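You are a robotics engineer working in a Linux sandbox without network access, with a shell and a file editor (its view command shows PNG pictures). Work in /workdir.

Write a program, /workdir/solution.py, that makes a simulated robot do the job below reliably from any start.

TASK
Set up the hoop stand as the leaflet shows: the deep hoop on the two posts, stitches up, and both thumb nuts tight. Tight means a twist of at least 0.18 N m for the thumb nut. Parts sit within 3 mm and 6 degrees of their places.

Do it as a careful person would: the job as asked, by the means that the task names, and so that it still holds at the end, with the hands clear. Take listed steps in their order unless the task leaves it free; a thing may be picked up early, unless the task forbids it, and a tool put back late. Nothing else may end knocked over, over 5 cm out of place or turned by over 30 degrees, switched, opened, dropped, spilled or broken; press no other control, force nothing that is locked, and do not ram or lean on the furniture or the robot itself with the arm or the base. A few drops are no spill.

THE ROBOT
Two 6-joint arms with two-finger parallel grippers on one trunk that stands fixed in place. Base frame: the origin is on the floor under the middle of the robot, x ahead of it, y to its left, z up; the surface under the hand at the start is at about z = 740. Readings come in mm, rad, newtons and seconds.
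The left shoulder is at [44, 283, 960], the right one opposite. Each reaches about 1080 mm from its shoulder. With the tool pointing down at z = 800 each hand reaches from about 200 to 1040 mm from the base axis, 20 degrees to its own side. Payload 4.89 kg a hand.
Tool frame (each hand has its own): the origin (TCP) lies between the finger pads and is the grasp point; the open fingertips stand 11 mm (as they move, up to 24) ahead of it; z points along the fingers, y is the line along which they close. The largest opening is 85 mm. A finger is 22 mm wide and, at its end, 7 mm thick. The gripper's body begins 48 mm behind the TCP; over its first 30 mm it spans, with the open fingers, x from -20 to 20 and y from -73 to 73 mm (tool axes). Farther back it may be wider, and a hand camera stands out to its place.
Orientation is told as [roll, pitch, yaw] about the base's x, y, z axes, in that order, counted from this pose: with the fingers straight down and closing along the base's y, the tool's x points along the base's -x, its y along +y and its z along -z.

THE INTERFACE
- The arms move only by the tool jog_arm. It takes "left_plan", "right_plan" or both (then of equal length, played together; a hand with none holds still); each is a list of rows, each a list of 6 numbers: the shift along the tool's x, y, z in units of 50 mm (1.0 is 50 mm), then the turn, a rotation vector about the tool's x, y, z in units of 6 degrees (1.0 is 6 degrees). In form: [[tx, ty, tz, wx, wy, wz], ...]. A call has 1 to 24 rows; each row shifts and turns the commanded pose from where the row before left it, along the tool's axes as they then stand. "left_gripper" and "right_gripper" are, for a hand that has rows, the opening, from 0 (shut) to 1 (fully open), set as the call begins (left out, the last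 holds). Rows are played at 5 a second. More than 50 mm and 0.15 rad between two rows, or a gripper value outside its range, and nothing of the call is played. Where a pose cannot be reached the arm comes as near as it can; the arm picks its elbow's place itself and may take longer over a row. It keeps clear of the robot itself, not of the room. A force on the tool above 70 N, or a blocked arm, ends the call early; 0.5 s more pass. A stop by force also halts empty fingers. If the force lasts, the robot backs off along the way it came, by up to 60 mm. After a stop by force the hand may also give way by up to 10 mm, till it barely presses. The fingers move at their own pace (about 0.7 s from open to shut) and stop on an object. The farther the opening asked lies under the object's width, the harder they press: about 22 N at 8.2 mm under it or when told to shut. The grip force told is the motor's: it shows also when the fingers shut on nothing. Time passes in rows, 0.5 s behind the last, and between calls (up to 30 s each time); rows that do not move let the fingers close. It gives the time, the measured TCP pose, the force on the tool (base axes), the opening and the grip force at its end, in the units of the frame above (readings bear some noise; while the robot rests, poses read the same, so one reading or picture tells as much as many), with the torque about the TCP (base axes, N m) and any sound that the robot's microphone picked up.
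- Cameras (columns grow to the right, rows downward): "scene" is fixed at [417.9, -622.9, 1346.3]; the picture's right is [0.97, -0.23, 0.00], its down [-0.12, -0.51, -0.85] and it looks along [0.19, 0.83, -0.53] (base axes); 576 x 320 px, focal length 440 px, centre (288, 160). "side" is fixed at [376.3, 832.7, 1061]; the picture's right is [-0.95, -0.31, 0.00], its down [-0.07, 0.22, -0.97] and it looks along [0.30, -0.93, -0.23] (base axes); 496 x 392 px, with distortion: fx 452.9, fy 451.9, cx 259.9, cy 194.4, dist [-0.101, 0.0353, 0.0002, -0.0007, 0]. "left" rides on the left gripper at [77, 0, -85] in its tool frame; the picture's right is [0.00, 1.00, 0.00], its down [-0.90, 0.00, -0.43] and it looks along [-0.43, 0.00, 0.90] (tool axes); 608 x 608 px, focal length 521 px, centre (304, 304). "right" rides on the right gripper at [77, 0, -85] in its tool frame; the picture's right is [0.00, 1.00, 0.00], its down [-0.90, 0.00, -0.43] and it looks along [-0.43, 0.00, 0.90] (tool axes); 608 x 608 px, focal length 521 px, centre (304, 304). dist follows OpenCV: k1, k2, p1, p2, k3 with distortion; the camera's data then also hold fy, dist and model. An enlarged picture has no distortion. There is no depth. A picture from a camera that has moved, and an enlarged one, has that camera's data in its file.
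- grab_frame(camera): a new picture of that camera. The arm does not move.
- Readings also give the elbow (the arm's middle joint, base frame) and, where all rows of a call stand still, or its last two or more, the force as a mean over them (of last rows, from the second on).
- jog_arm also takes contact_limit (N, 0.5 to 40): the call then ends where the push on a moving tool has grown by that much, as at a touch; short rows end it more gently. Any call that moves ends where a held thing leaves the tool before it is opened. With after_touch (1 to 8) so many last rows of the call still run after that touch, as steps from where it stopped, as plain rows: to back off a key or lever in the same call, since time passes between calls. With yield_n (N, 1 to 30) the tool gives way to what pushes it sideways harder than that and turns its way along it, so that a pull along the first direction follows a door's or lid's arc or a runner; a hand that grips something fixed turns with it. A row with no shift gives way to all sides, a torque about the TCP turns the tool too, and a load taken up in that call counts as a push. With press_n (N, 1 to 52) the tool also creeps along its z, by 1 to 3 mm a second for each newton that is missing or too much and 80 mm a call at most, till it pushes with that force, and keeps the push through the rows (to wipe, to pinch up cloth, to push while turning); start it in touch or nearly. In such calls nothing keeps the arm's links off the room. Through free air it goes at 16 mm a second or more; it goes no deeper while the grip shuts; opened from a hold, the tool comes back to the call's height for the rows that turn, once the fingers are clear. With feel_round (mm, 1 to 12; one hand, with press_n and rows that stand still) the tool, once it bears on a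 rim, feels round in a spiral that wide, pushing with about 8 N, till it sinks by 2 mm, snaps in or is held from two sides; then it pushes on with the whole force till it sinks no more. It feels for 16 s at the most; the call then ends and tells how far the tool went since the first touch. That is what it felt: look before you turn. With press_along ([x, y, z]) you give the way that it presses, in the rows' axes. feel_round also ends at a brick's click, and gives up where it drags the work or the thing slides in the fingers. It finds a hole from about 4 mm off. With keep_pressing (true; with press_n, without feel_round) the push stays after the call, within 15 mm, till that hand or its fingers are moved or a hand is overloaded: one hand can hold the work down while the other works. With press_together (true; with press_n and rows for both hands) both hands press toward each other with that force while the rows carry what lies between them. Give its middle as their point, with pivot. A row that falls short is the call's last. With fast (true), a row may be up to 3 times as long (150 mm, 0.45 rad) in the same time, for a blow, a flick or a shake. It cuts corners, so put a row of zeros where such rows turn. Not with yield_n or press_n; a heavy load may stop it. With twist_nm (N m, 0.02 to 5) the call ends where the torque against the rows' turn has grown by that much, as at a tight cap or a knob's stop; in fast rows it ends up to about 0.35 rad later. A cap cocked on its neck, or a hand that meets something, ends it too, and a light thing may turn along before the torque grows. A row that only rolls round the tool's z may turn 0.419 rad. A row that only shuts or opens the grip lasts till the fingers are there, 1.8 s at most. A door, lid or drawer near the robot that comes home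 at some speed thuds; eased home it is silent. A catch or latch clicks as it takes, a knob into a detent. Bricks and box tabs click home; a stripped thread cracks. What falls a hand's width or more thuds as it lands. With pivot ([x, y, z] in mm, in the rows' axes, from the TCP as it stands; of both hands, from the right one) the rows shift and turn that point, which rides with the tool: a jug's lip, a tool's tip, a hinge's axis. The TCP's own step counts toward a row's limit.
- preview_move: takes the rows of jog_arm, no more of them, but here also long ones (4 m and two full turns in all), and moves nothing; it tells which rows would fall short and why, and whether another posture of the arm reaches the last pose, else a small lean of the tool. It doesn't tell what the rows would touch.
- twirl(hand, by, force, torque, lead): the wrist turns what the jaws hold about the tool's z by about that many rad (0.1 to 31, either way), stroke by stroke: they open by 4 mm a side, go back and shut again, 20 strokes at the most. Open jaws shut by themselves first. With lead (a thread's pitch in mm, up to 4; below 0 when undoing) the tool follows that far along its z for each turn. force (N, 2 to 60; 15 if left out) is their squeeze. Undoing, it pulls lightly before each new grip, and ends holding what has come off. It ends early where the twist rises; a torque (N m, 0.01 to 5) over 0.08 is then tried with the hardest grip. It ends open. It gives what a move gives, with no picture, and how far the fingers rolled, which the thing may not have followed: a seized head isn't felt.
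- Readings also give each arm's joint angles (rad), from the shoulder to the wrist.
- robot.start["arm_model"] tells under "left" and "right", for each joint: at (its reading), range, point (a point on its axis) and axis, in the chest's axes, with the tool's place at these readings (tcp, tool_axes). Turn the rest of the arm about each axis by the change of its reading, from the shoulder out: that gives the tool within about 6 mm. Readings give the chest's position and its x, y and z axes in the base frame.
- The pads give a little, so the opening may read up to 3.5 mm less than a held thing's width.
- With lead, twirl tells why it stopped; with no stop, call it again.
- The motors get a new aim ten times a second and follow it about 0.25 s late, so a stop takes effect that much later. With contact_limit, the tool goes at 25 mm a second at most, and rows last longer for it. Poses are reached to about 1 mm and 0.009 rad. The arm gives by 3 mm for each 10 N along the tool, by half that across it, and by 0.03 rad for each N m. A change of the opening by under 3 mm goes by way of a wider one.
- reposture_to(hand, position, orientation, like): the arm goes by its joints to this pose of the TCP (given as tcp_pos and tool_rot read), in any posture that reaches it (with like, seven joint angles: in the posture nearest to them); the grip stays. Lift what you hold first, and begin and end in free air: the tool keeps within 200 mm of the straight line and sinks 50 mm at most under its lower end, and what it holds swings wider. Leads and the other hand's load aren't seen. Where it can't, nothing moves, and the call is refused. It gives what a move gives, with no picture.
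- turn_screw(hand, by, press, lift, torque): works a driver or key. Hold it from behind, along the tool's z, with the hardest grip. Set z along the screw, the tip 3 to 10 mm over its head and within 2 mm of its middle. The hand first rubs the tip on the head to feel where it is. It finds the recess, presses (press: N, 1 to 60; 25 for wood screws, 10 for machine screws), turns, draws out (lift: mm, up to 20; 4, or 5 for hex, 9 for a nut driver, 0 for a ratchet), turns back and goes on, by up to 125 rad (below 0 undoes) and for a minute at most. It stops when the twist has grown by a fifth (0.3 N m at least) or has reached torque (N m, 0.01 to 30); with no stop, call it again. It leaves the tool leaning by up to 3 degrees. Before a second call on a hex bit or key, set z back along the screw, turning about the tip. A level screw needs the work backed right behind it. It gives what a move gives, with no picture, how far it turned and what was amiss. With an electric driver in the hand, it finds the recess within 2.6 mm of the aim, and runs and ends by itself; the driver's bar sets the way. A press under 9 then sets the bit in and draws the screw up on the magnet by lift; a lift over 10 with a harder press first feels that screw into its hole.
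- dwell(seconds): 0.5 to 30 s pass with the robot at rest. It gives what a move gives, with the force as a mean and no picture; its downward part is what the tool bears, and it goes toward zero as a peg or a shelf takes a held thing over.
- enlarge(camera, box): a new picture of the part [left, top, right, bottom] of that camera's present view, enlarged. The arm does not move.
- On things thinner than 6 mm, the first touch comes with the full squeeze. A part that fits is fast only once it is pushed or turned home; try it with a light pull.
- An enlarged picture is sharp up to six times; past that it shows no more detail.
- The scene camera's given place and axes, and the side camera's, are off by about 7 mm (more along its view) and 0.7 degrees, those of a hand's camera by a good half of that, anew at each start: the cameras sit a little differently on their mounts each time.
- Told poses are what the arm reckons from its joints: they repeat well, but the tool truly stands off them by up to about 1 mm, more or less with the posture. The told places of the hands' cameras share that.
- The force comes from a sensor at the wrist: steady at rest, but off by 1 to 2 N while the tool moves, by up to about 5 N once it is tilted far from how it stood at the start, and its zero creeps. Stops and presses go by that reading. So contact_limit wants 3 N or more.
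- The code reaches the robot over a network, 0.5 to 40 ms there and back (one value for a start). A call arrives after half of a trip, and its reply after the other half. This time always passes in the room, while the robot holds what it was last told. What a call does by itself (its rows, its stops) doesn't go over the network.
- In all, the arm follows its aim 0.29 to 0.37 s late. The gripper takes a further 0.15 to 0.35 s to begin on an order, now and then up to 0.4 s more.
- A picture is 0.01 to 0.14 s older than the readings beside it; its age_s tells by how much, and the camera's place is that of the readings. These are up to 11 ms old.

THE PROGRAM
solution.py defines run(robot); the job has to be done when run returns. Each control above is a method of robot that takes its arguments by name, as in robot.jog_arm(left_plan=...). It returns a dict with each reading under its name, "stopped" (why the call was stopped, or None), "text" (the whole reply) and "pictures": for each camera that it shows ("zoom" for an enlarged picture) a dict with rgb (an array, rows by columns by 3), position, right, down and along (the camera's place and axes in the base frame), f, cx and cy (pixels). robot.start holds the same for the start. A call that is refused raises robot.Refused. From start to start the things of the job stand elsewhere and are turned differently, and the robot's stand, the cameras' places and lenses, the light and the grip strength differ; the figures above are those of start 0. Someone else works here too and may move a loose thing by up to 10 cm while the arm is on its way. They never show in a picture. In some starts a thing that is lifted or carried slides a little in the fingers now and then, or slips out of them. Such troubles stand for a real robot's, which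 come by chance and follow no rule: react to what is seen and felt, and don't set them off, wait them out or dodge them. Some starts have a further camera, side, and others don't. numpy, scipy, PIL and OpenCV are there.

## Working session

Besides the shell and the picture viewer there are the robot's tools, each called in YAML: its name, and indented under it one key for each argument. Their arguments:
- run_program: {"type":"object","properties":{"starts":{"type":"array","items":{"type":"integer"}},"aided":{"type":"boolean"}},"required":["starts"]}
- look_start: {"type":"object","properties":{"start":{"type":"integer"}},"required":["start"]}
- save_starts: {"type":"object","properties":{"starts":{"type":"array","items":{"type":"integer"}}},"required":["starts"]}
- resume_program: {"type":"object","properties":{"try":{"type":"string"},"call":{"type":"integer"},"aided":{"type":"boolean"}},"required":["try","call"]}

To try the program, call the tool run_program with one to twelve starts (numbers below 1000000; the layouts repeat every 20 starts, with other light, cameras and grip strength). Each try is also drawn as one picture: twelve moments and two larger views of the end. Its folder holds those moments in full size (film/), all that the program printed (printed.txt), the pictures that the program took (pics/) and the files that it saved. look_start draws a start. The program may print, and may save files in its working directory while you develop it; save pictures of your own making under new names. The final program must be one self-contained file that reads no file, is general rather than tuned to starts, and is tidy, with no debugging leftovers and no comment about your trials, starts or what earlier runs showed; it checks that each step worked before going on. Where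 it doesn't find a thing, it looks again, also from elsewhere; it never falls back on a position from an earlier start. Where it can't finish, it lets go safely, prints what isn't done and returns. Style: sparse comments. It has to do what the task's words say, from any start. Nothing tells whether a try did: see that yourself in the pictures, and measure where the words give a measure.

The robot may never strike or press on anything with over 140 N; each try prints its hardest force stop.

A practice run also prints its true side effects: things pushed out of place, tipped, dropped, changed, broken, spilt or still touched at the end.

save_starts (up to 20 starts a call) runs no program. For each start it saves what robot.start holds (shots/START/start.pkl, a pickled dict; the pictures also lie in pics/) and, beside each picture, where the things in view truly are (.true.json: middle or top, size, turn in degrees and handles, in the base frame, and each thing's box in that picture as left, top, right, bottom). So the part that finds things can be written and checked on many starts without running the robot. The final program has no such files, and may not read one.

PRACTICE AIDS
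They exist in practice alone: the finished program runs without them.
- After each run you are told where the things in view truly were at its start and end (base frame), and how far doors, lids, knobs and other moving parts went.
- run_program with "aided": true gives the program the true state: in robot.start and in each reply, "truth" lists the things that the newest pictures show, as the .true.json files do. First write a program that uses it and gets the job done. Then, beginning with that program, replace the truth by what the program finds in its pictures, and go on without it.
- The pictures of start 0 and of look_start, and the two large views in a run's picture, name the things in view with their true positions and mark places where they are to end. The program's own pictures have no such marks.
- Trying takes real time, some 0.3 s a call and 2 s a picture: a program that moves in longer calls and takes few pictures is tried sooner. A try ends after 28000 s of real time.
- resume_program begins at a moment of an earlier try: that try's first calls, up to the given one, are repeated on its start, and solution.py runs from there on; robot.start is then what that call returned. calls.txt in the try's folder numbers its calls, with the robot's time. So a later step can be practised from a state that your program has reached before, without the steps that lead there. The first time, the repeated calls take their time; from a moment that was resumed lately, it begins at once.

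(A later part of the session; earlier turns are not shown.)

View /workdir/dev/m0.png

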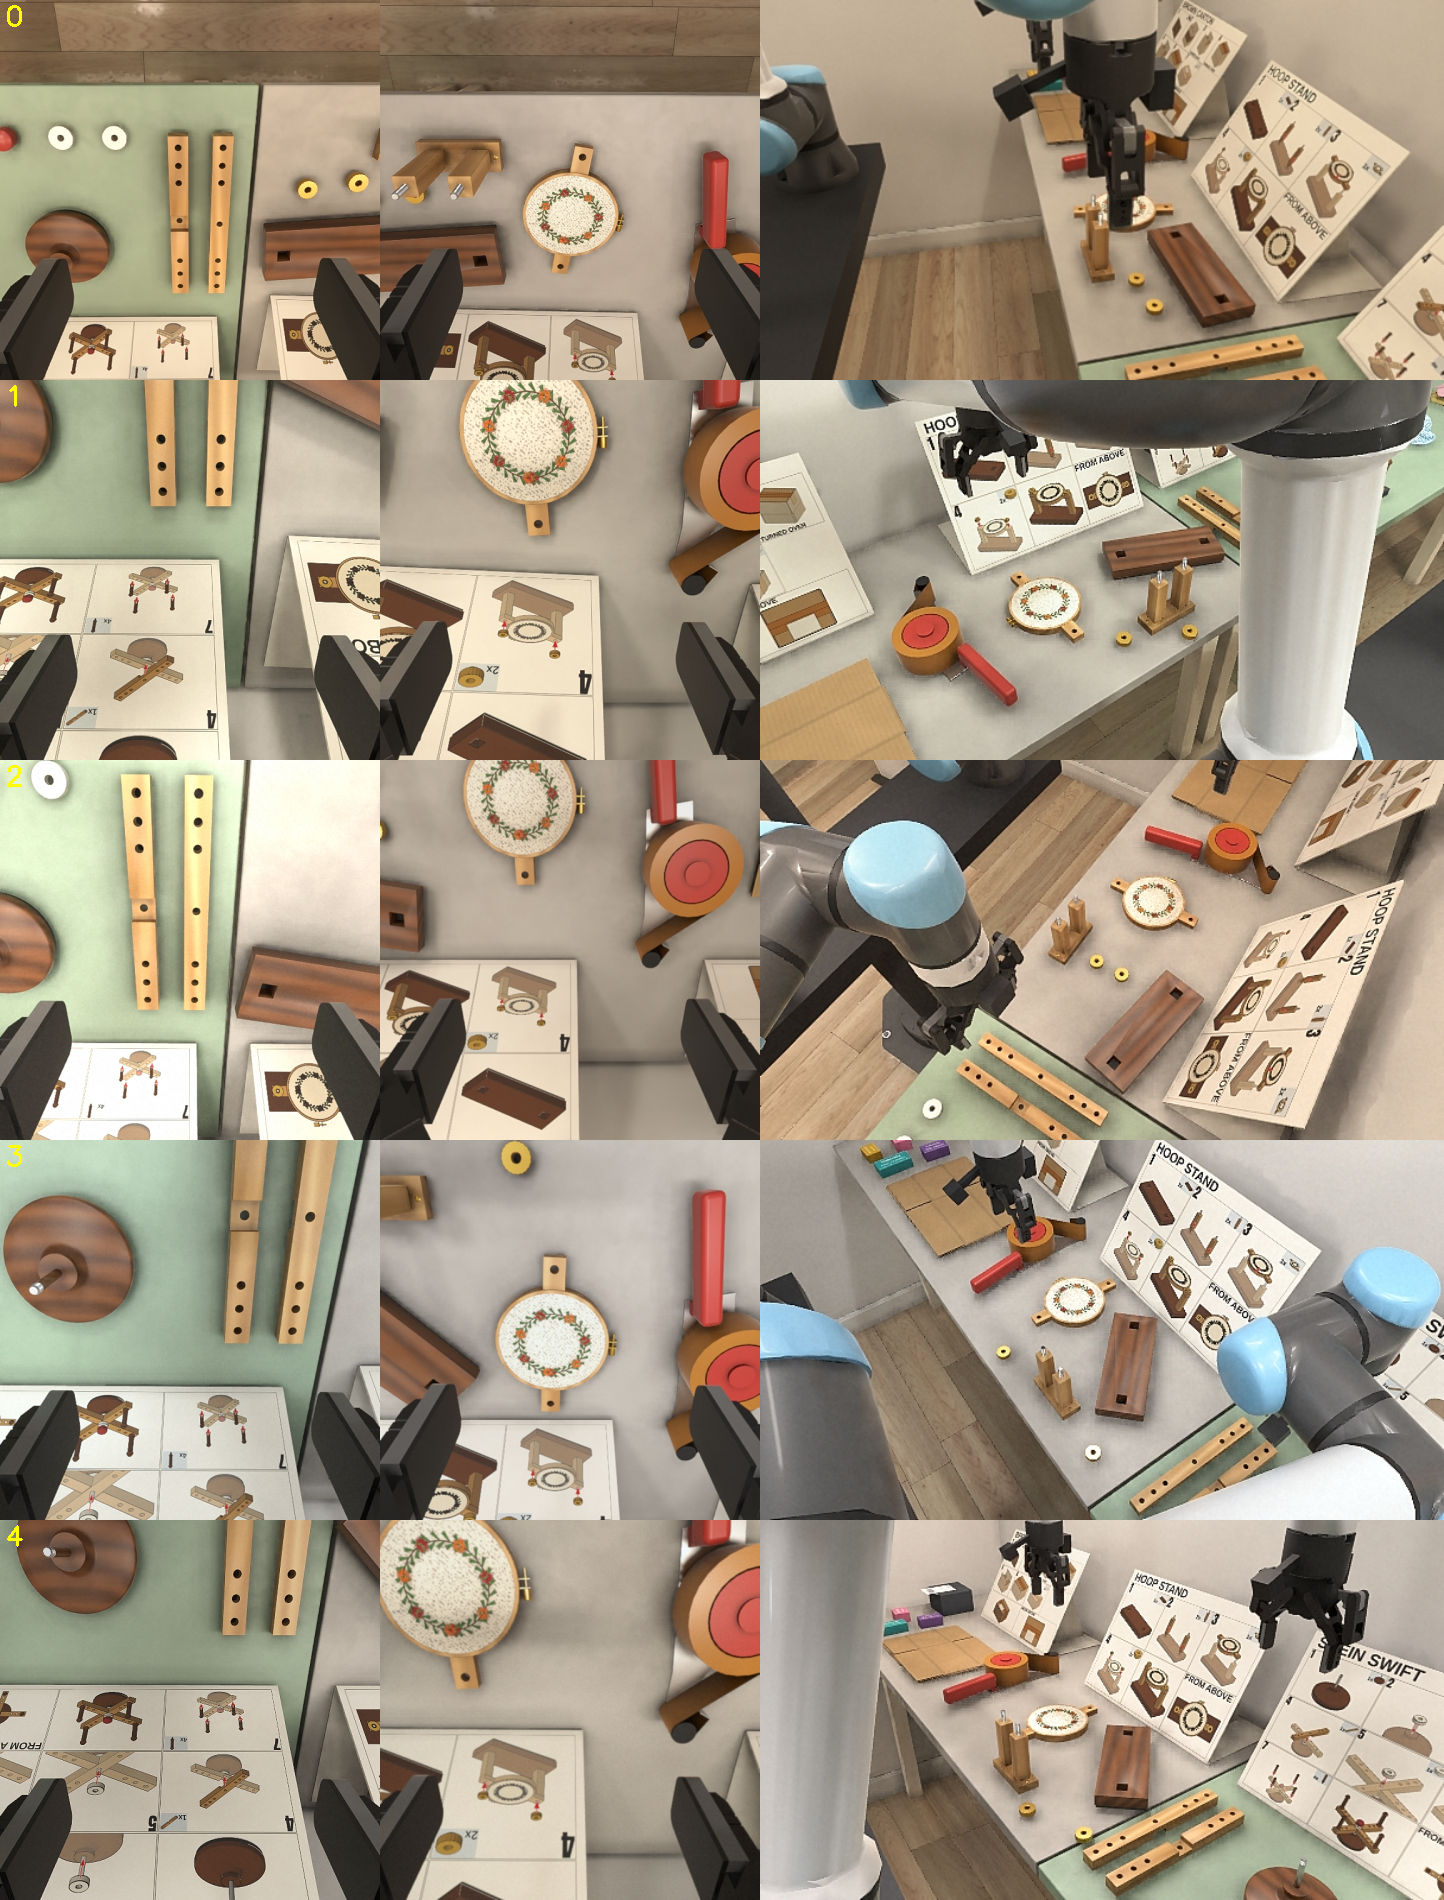

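View /workdir/dev/m1.png

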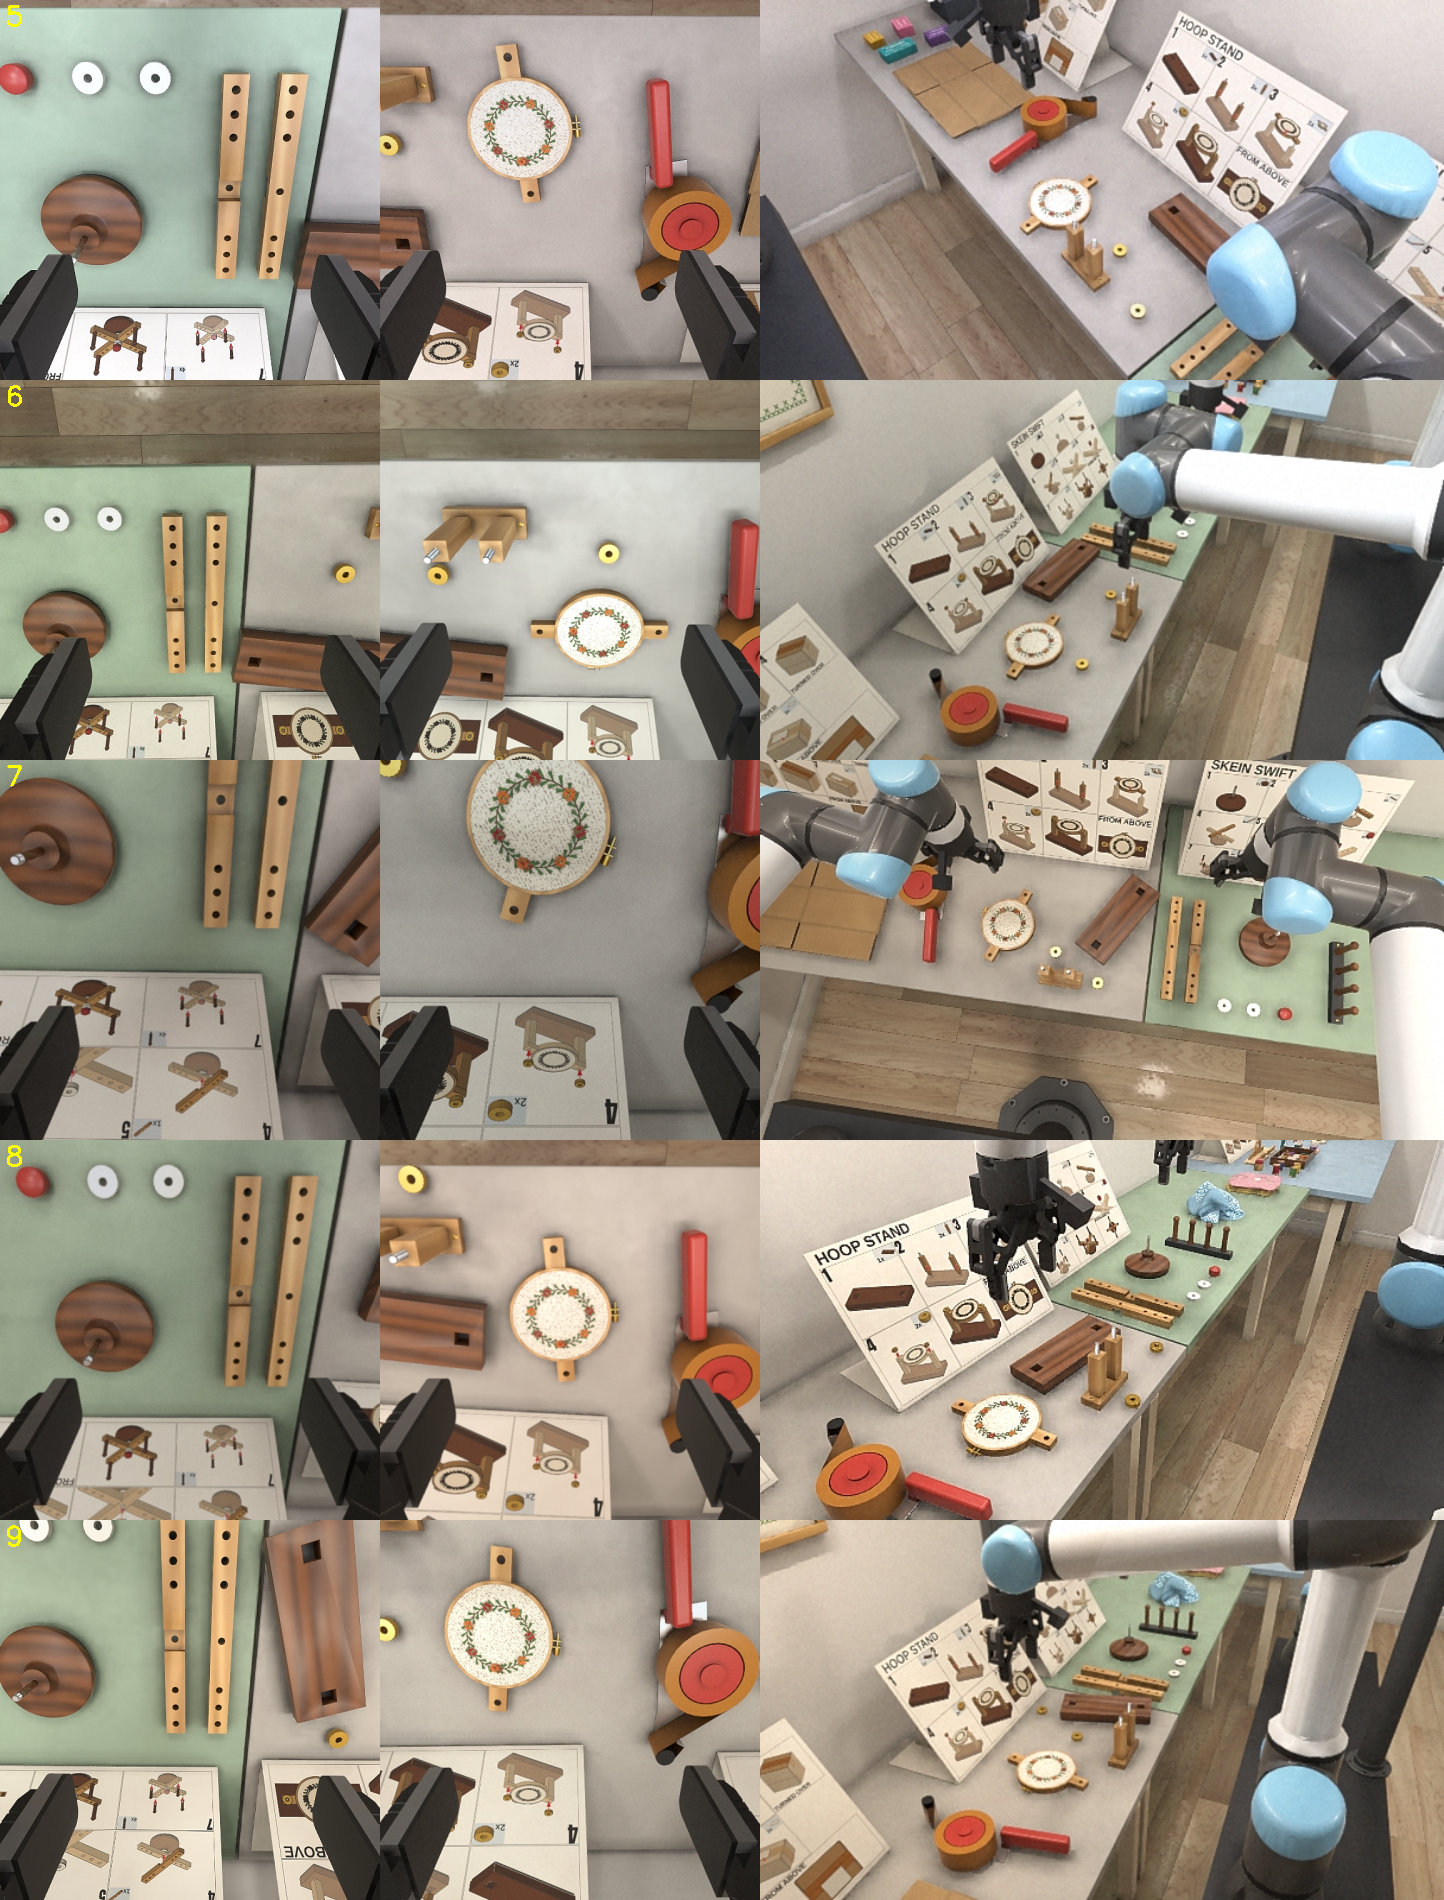

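View /workdir/dev/m2.png

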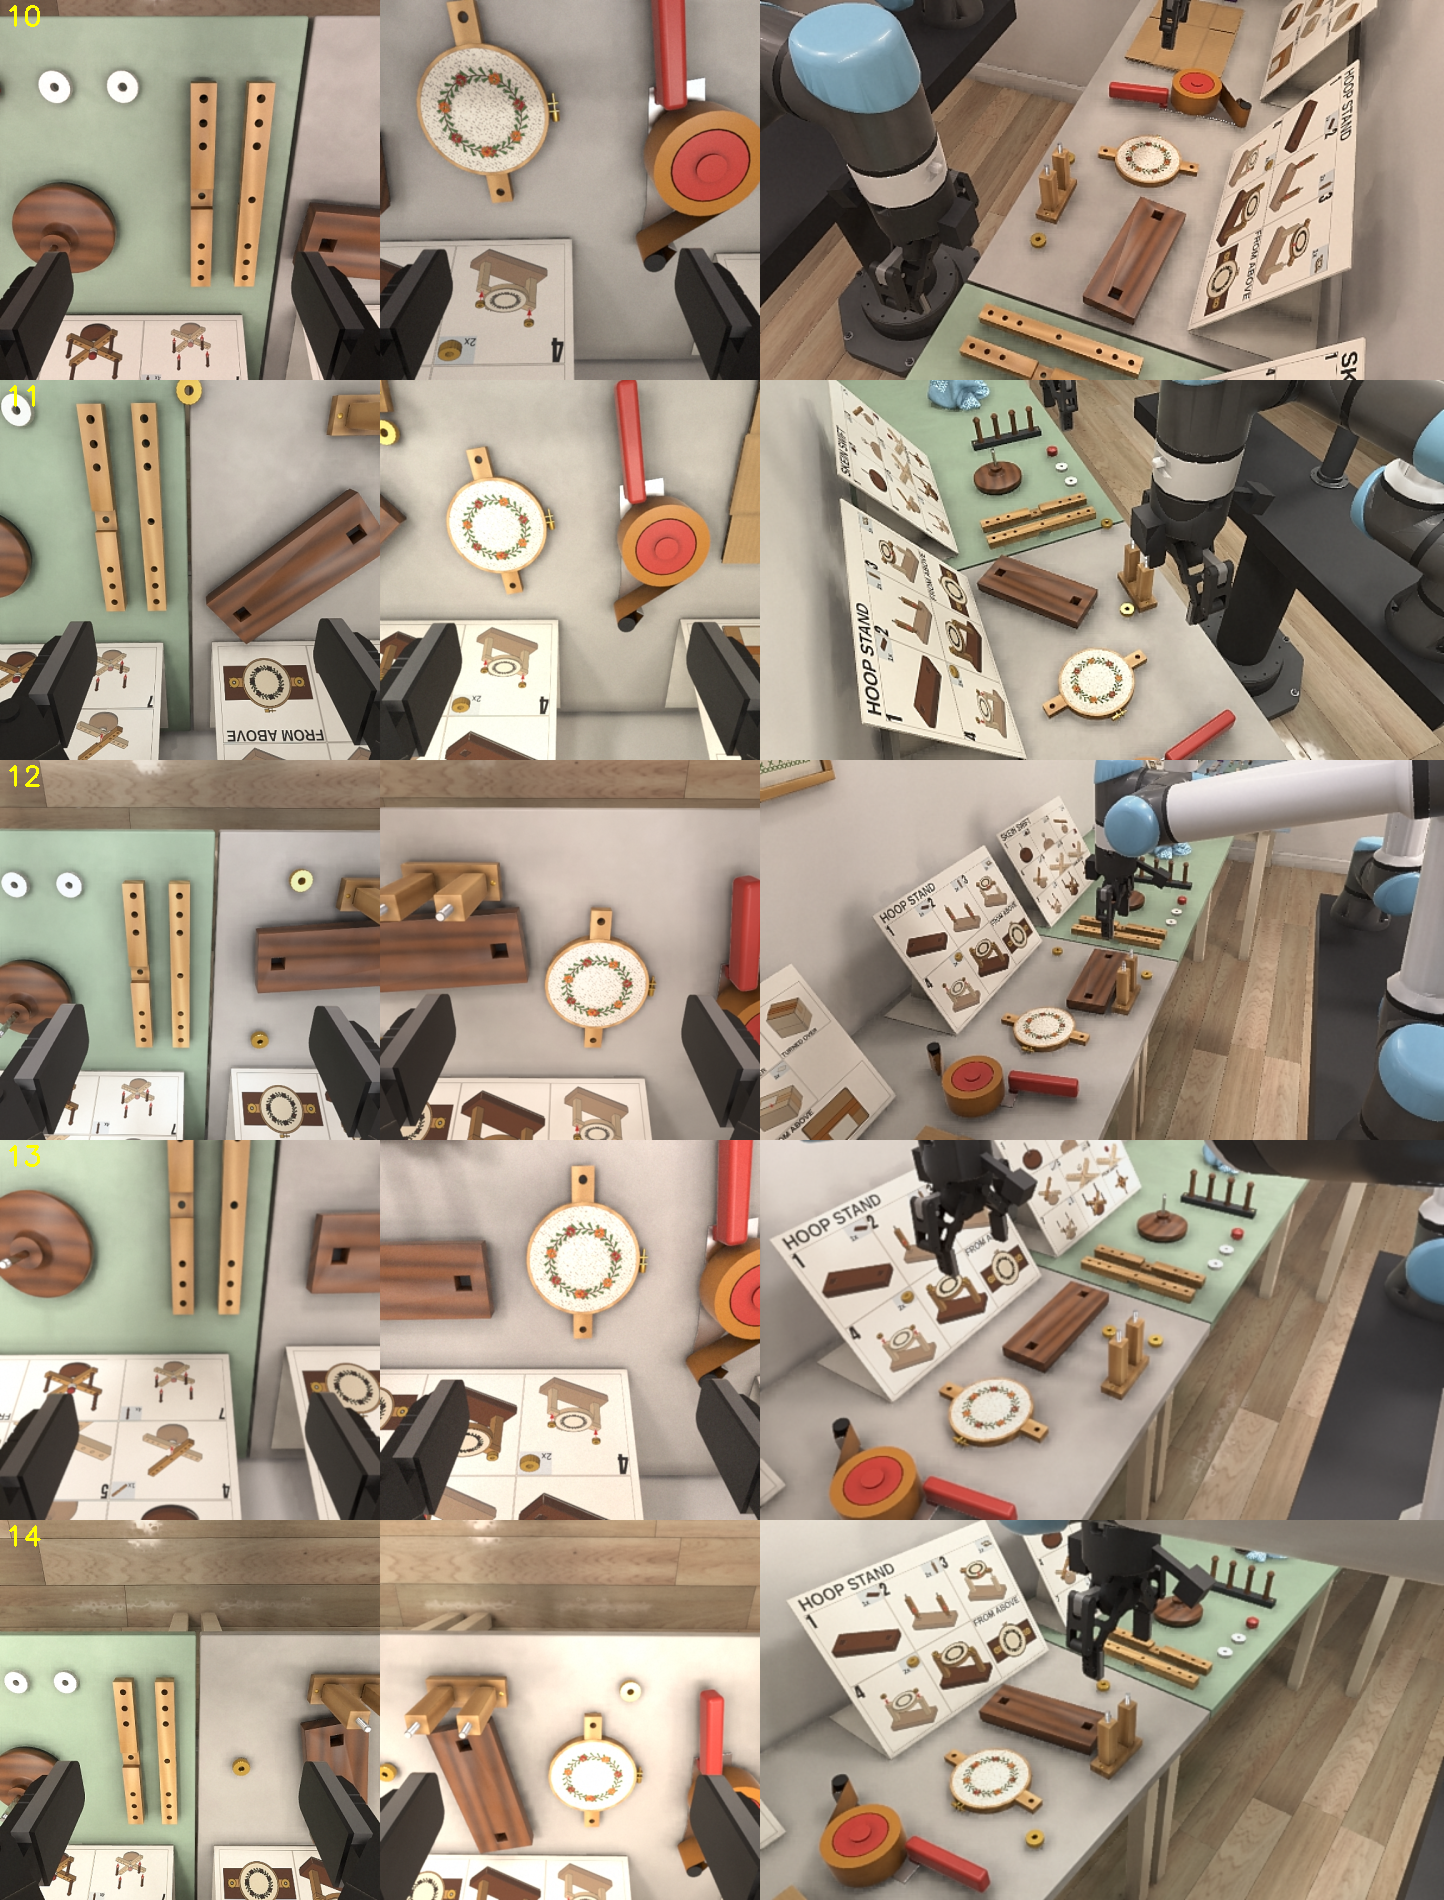

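View /workdir/dev/m3.png

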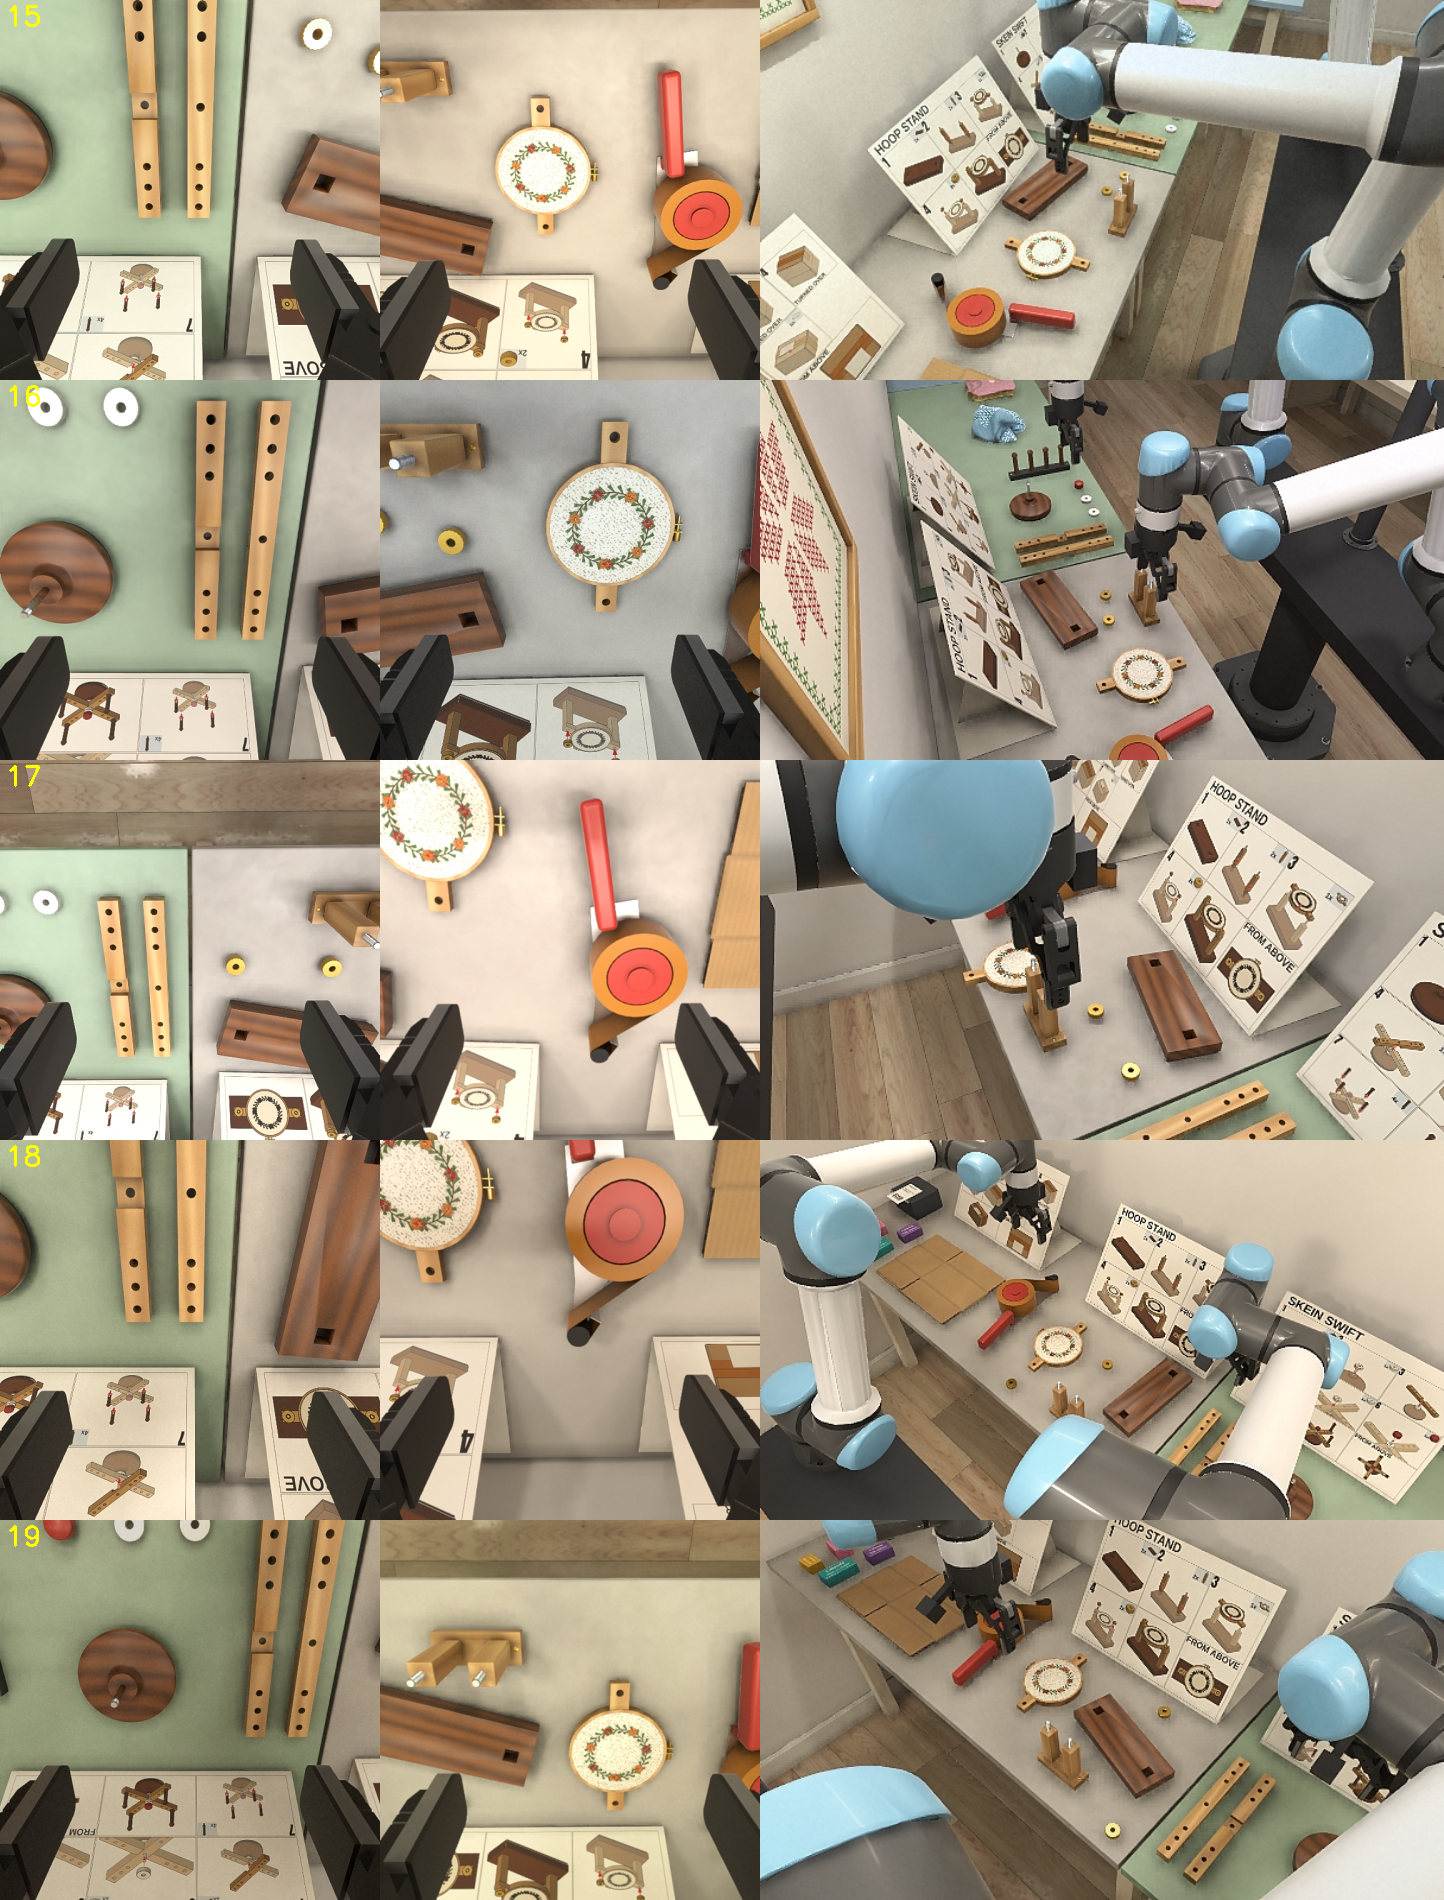

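```bash
cd /workdir; cat > dev/explib.py <<'E'
import numpy as np, cv2, pickle
from scipy.spatial.transform import Rotation as Rot
R0=np.diag([-1.,1,-1])
def rot(rpy): return Rot.from_euler('xyz',rpy).as_matrix()@R0
def down(yaw,pitch=0): return rot([0,pitch,yaw])
class Arm:
    def __init__(s,robot,hand):
        s.r=robot;s.h=hand;s.last=robot.start
    @property
    def p(s): return np.array(s.last[s.h+'_tcp_pos'],float)
    @property
    def R(s): return rot(s.last[s.h+'_tool_rot'])
    def show(s,tag=''):
        l=s.last;h=s.h
        print(tag,'t',l['clock'],l[h+'_tcp_pos'],l[h+'_tool_rot'],'F',l[h+'_contact_force'],'T',l[h+'_torque'],'w',l[h+'_gripper_width'],l[h+'_gripper_force'],'stop',l['stopped'],list(l.get('pictures',{})))
    def jog(s,rows,grip=None,**k):
        a={s.h+'_plan':[[float(v) for v in r] for r in rows]}
        if grip is not None: a[s.h+'_gripper']=float(grip/85)
        s.last=s.r.jog_arm(**a,**k);return s.last
    def rows(s,p,R,step=40,ang=0.14):
        p0,Rs=s.p,s.R
        rv=Rot.from_matrix(Rs.T@R).as_rotvec()
        d=np.array(p)-p0
        n=max(1,int(np.ceil(max(np.linalg.norm(d)/step,np.linalg.norm(rv)/ang))))
        out=[]
        for i in range(n):
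            Ri=Rs@Rot.from_rotvec(rv*i/n).as_matrix()
            out.append(list(Ri.T@d/n/50)+list(rv/n/np.radians(6)))
        return out
    def go(s,p,R=None,grip=None,step=40,**k):
        R=s.R if R is None else R
        rows=s.rows(p,R,step)
        for i in range(0,len(rows),24):
            s.jog(rows[i:i+24],grip,**k)
            if s.last['stopped']: break
        s.show('go %s'%np.round(p,1))
        return s.last
def proj(c,P):
    d=np.array(P)-c['position']
    z=d@c['along']
    return np.stack([c['cx']+c['f']*(d@c['right'])/z,c['cy']+c['f']*(d@c['down'])/z],-1)
def zoom(robot,cam,c,P,half):
    u=proj(c,P)
    H,W=c['rgb'].shape[:2]
    u=np.clip(u,half,[W-half,H-half])
    return robot.enlarge(camera=cam,box=[int(u[0]-half),int(u[1]-half),int(u[0]+half),int(u[1]+half)])['pictures']['zoom']
E
cat dev/explib.py > solution.py; cat >> solution.py <<'E'
def run(robot):
    L=Arm(robot,'left')
    print(robot.start.get('truth'))
    r=L.go([700,110,1020],down(0,-0.45))
    print(r['text']); print(r.keys())
    c=robot.grab_frame(camera='left')['pictures']['left']
    z=robot.enlarge(camera='left',box=[0,0,304,304]);print(z['text']);print({k:(v if k!='rgb' else v.shape) for k,v in z['pictures']['zoom'].items()})
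    robot.enlarge(camera='side',box=[0,100,200,300])
    robot.enlarge(camera='side',box=[240,190,320,270])
    robot.enlarge(camera='side',box=[150,250,270,330])
    robot.enlarge(camera='scene',box=[360,50,560,250])
    r=L.go([540,90,900],down(0))
    c=robot.grab_frame(camera='left')['pictures']['left']
    zoom(robot,'left',c,[575,118,850],70)
    r=L.go([640,236,880],down(0))
    c=robot.grab_frame(camera='left')['pictures']['left']
    r=L.go([720,100,900],down(0))
    r=L.go([720,100,830],down(0))
    c=robot.grab_frame(camera='left')['pictures']['left']
    zoom(robot,'left',c,[727,100,770],70)
E
```

```text
(no output)
```

run_program:
  starts: [0]
  aided: true

```text
start 0: the program ran to its end; ended at 8 s after 16 calls; force stops 0; side effects: none; picture: runs/002_start0/film.png
truly, at the start (base frame, mm): hoop stand base middle [733.0, 15.0, 755.0], turned -86.0 degrees; square post middle [575.0, 118.0, 803.0], turned -90.0 degrees; square post middle [575.0, 62.0, 803.0], turned -90.0 degrees; deep embroidery hoop middle [663.0, 236.0, 748.0], turned -10.0 degrees; thumb nut middle [629.0, 21.0, 747.0], turned 81.0 degrees; thumb nut middle [639.0, -48.0, 747.0], turned 84.0 degrees; bearing ring middle [565.0, -310.0, 745.0], turned -90.0 degrees; notched arm middle [690.0, -227.0, 750.0], turned 180.0 degrees; notched arm middle [690.0, -169.0, 750.0], turned -180.0 degrees; bearing ring middle [565.0, -380.0, 745.0], turned -90.0 degrees; swift knob middle [565.0, -453.0, 752.0], turned -90.0 degrees; swift foot middle [735.0, -395.0, 789.0], turned -90.0 degrees; red tape gun middle [714.0, 452.0, 769.0], turned 10.0 degrees
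truly, at the end (base frame, mm): hoop stand base middle [733.0, 15.0, 755.0], turned -86.0 degrees; square post middle [575.0, 118.0, 803.0], turned -90.0 degrees; square post middle [575.0, 62.0, 803.0], turned -90.0 degrees; deep embroidery hoop middle [663.0, 236.0, 748.0], turned -10.0 degrees; thumb nut middle [629.0, 21.0, 747.0], turned 81.0 degrees; thumb nut middle [639.0, -48.0, 747.0], turned 84.0 degrees; hoop stand leaflet middle [942.0, 130.0, 873.0], turned -92.0 degrees; notched arm middle [690.0, -169.0, 750.0], turned -180.0 degrees; notched arm middle [690.0, -227.0, 750.0], turned 180.0 degrees; bearing ring middle [565.0, -310.0, 745.0], turned -90.0 degrees; red tape gun middle [714.0, 452.0, 769.0], turned 10.0 degrees; bearing ring middle [565.0, -380.0, 745.0], turned -90.0 degrees; swift knob middle [565.0, -453.0, 752.0], turned -90.0 degrees; swift foot middle [735.0, -395.0, 789.0], turned -90.0 degrees
truly, parts that move: brown carton back wall turns from 90 (shut) to 0 (open) degrees: 178 at the start, 178 to 178 on the way, 178 at the end; brown carton back bottom flap turns from 90 (shut) to 0 (open) degrees: 0 at the start, 0 to 0 on the way, 0 at the end
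 'centre': [735.0, -395.0, 789.0], 'size': [124.0, 124.0, 99.0], 'yaw': -90.0, 'tilt': 0, 'foot_top_z': [740.0, 839.0]}, {'name': 'red tape gun', 'centre': [714.0, 452.0, 769.0], 'size': [307.0, 125.0, 58.0], 'yaw': 10.0, 'tilt': 0, 'foot_top_z': [740.0, 798.0], 'handles': [[625.0, 419.0, 769.0]]}]
go [ 700  110 1020] t 1.9 [699.8, 110.0, 1019.5] [0.002, -0.447, -0.003] F [0.6, 0.4, 0.8] T [-0.06, 0.14, 0.01] w 85.3 0.0 stop None []
clock: 1.9
left_tcp_pos: [699.8, 110.0, 1019.5]
left_tool_rot: [0.002, -0.447, -0.003]
left_contact_force: [0.6, 0.4, 0.8]
left_torque: [-0.06, 0.14, 0.01]
left_gripper_width: 85.3
left_gripper_force: 0.0
left_joint angles: [0.307, 0.372, 0.0, 1.618, 2.417, 1.702, 0.276]
left_elbow: [205.1, 367.0, 1356.0]
right_tcp_pos: [519.0, -212.2, 1084.5]
right_tool_rot: [0.0, 0.0, 0.0]
right_contact_force: [0.7, 0.0, 0.0]
right_torque: [0.0, 0.11, 0.01]
right_gripper_width: 85.3
right_gripper_force: 0.0
right_joint angles: [0.157, -0.005, 0.0, 1.724, 1.721, 1.571, 0.157]
right_elbow: [57.1, -413.0, 1385.1]
left joints allow a turn about the tool's z of: [3.316, -2.793]
chest position: [0.0, -0.1, 960.0]
chest axes: [[1.0, -0.0001, -0.0001], [0.0001, 1.0, 0.0001], [0.0001, -0.0001, 1.0]]
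dict_keys(['stopped', 'text', 'clock', 'left_tcp_pos', 'left_tool_rot', 'left_contact_force', 'left_torque', 'left_gripper_width', 'left_gripper_force', 'left_joint angles', 'left_elbow', 'right_tcp_pos', 'right_tool_rot', 'right_contact_force', 'right_torque', 'right_gripper_width', 'right_gripper_force', 'right_joint angles', 'right_elbow', "left joints allow a turn about the tool's z of", 'chest position', 'chest axes', 'truth', 'pictures'])
2.00 times; it has an f, cx and cy of its own
{'position': array([ 594. ,  110.3, 1062.7]), 'right': array([0.0023, 1.    , 0.0019]), 'down': array([ 0.6282, -0.0029,  0.7781]), 'along': array([ 7.781e-01, -7.000e-04, -6.282e-01]), 'f': 1042.7, 'cx': 608.0, 'cy': 608.0, 'age_s': 0.114, 'rgb': (608, 608, 3)}
go [540  90 900] t 3.9 [540.4, 89.3, 900.0] [0.001, -0.002, 0.0] F [0.6, 0.4, 0.3] T [-0.05, 0.1, 0.02] w 85.3 0.1 stop None []
go [640 236 880] t 5.6 [640.0, 236.6, 879.5] [-0.001, 0.002, 0.0] F [0.8, 1.0, 0.1] T [-0.15, 0.1, 0.02] w 85.3 0.1 stop None []
go [720 100 900] t 7.3 [719.8, 99.4, 899.9] [0.002, 0.002, 0.0] F [-0.6, 0.4, -0.3] T [-0.07, -0.07, 0.0] w 85.3 0.1 stop None []
go [720 100 830] t 8.3 [720.5, 100.2, 830.7] [-0.002, -0.009, 0.0] F [0.2, 0.6, 0.6] T [-0.09, 0.02, 0.02] w 85.3 0.2 stop None []
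```

```bash
cd /workdir; ls -R runs/002_start0; cat runs/002_start0/calls.txt | cut -c1-200; cat > dev/mont.py <<'E'
import sys,cv2,numpy as np
out=sys.argv[1];cols=int(sys.argv[2]);size=int(sys.argv[3]);fs=sys.argv[4:]
ims=[]
for f in fs:
    a=cv2.imread(f);k=size/max(a.shape[:2]);a=cv2.resize(a,None,fx=k,fy=k,interpolation=cv2.INTER_AREA if k<1 else cv2.INTER_CUBIC)
    b=np.zeros((size,size,3),np.uint8);b[:a.shape[0],:a.shape[1]]=a[:size,:size]
    cv2.putText(b,f.split('/')[-1][:-4],(3,14),0,0.45,(255,255,0),1);ims.append(b)
while len(ims)%cols: ims.append(np.zeros_like(ims[0]))
cv2.imwrite(out,np.vstack([np.hstack(ims[i:i+cols]) for i in range(0,len(ims),cols)]))
E
python3 dev/mont.py dev/v.png 3 608 $(ls runs/002_start0/pics/*.png | grep -v /000_ | head -6); python3 dev/mont.py dev/v2.png 3 608 $(ls runs/002_start0/pics/*.png | grep -v /000_ | tail -n +7)
```

```text
runs/002_start0:
calls.txt
film
film.png
pics
printed.txt
solution.py

runs/002_start0/film:
00_0s.png
01_0s.png
02_0s.png
03_6s.png
04_6s.png
05_6s.png
06_6s.png
07_6s.png
08_6s.png
09_8s.png
10_8s.png
11_8s.png

runs/002_start0/pics:
000_left.json
000_left.png
000_right.json
000_right.png
000_scene.json
000_scene.png
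000_side.json
000_side.png
002_left.json
002_left.png
003_zoom.json
003_zoom.png
004_zoom.json
004_zoom.png
005_zoom.json
005_zoom.png
006_zoom.json
006_zoom.png
007_zoom.json
007_zoom.png
009_left.json
009_left.png
010_zoom.json
010_zoom.png
013_left.json
013_left.png
016_left.json
016_left.png
017_zoom.json
017_zoom.png
1 1.9 s jog_arm
2 1.9 s grab_frame
3 2.0 s enlarge
4 2.0 s enlarge
5 2.0 s enlarge
6 2.0 s enlarge
7 2.0 s enlarge
8 3.9 s jog_arm
9 3.9 s grab_frame
10 3.9 s enlarge
11 5.6 s jog_arm
12 5.6 s grab_frame
13 7.3 s jog_arm
14 8.3 s jog_arm
15 8.4 s grab_frame
16 8.4 s enlarge
```

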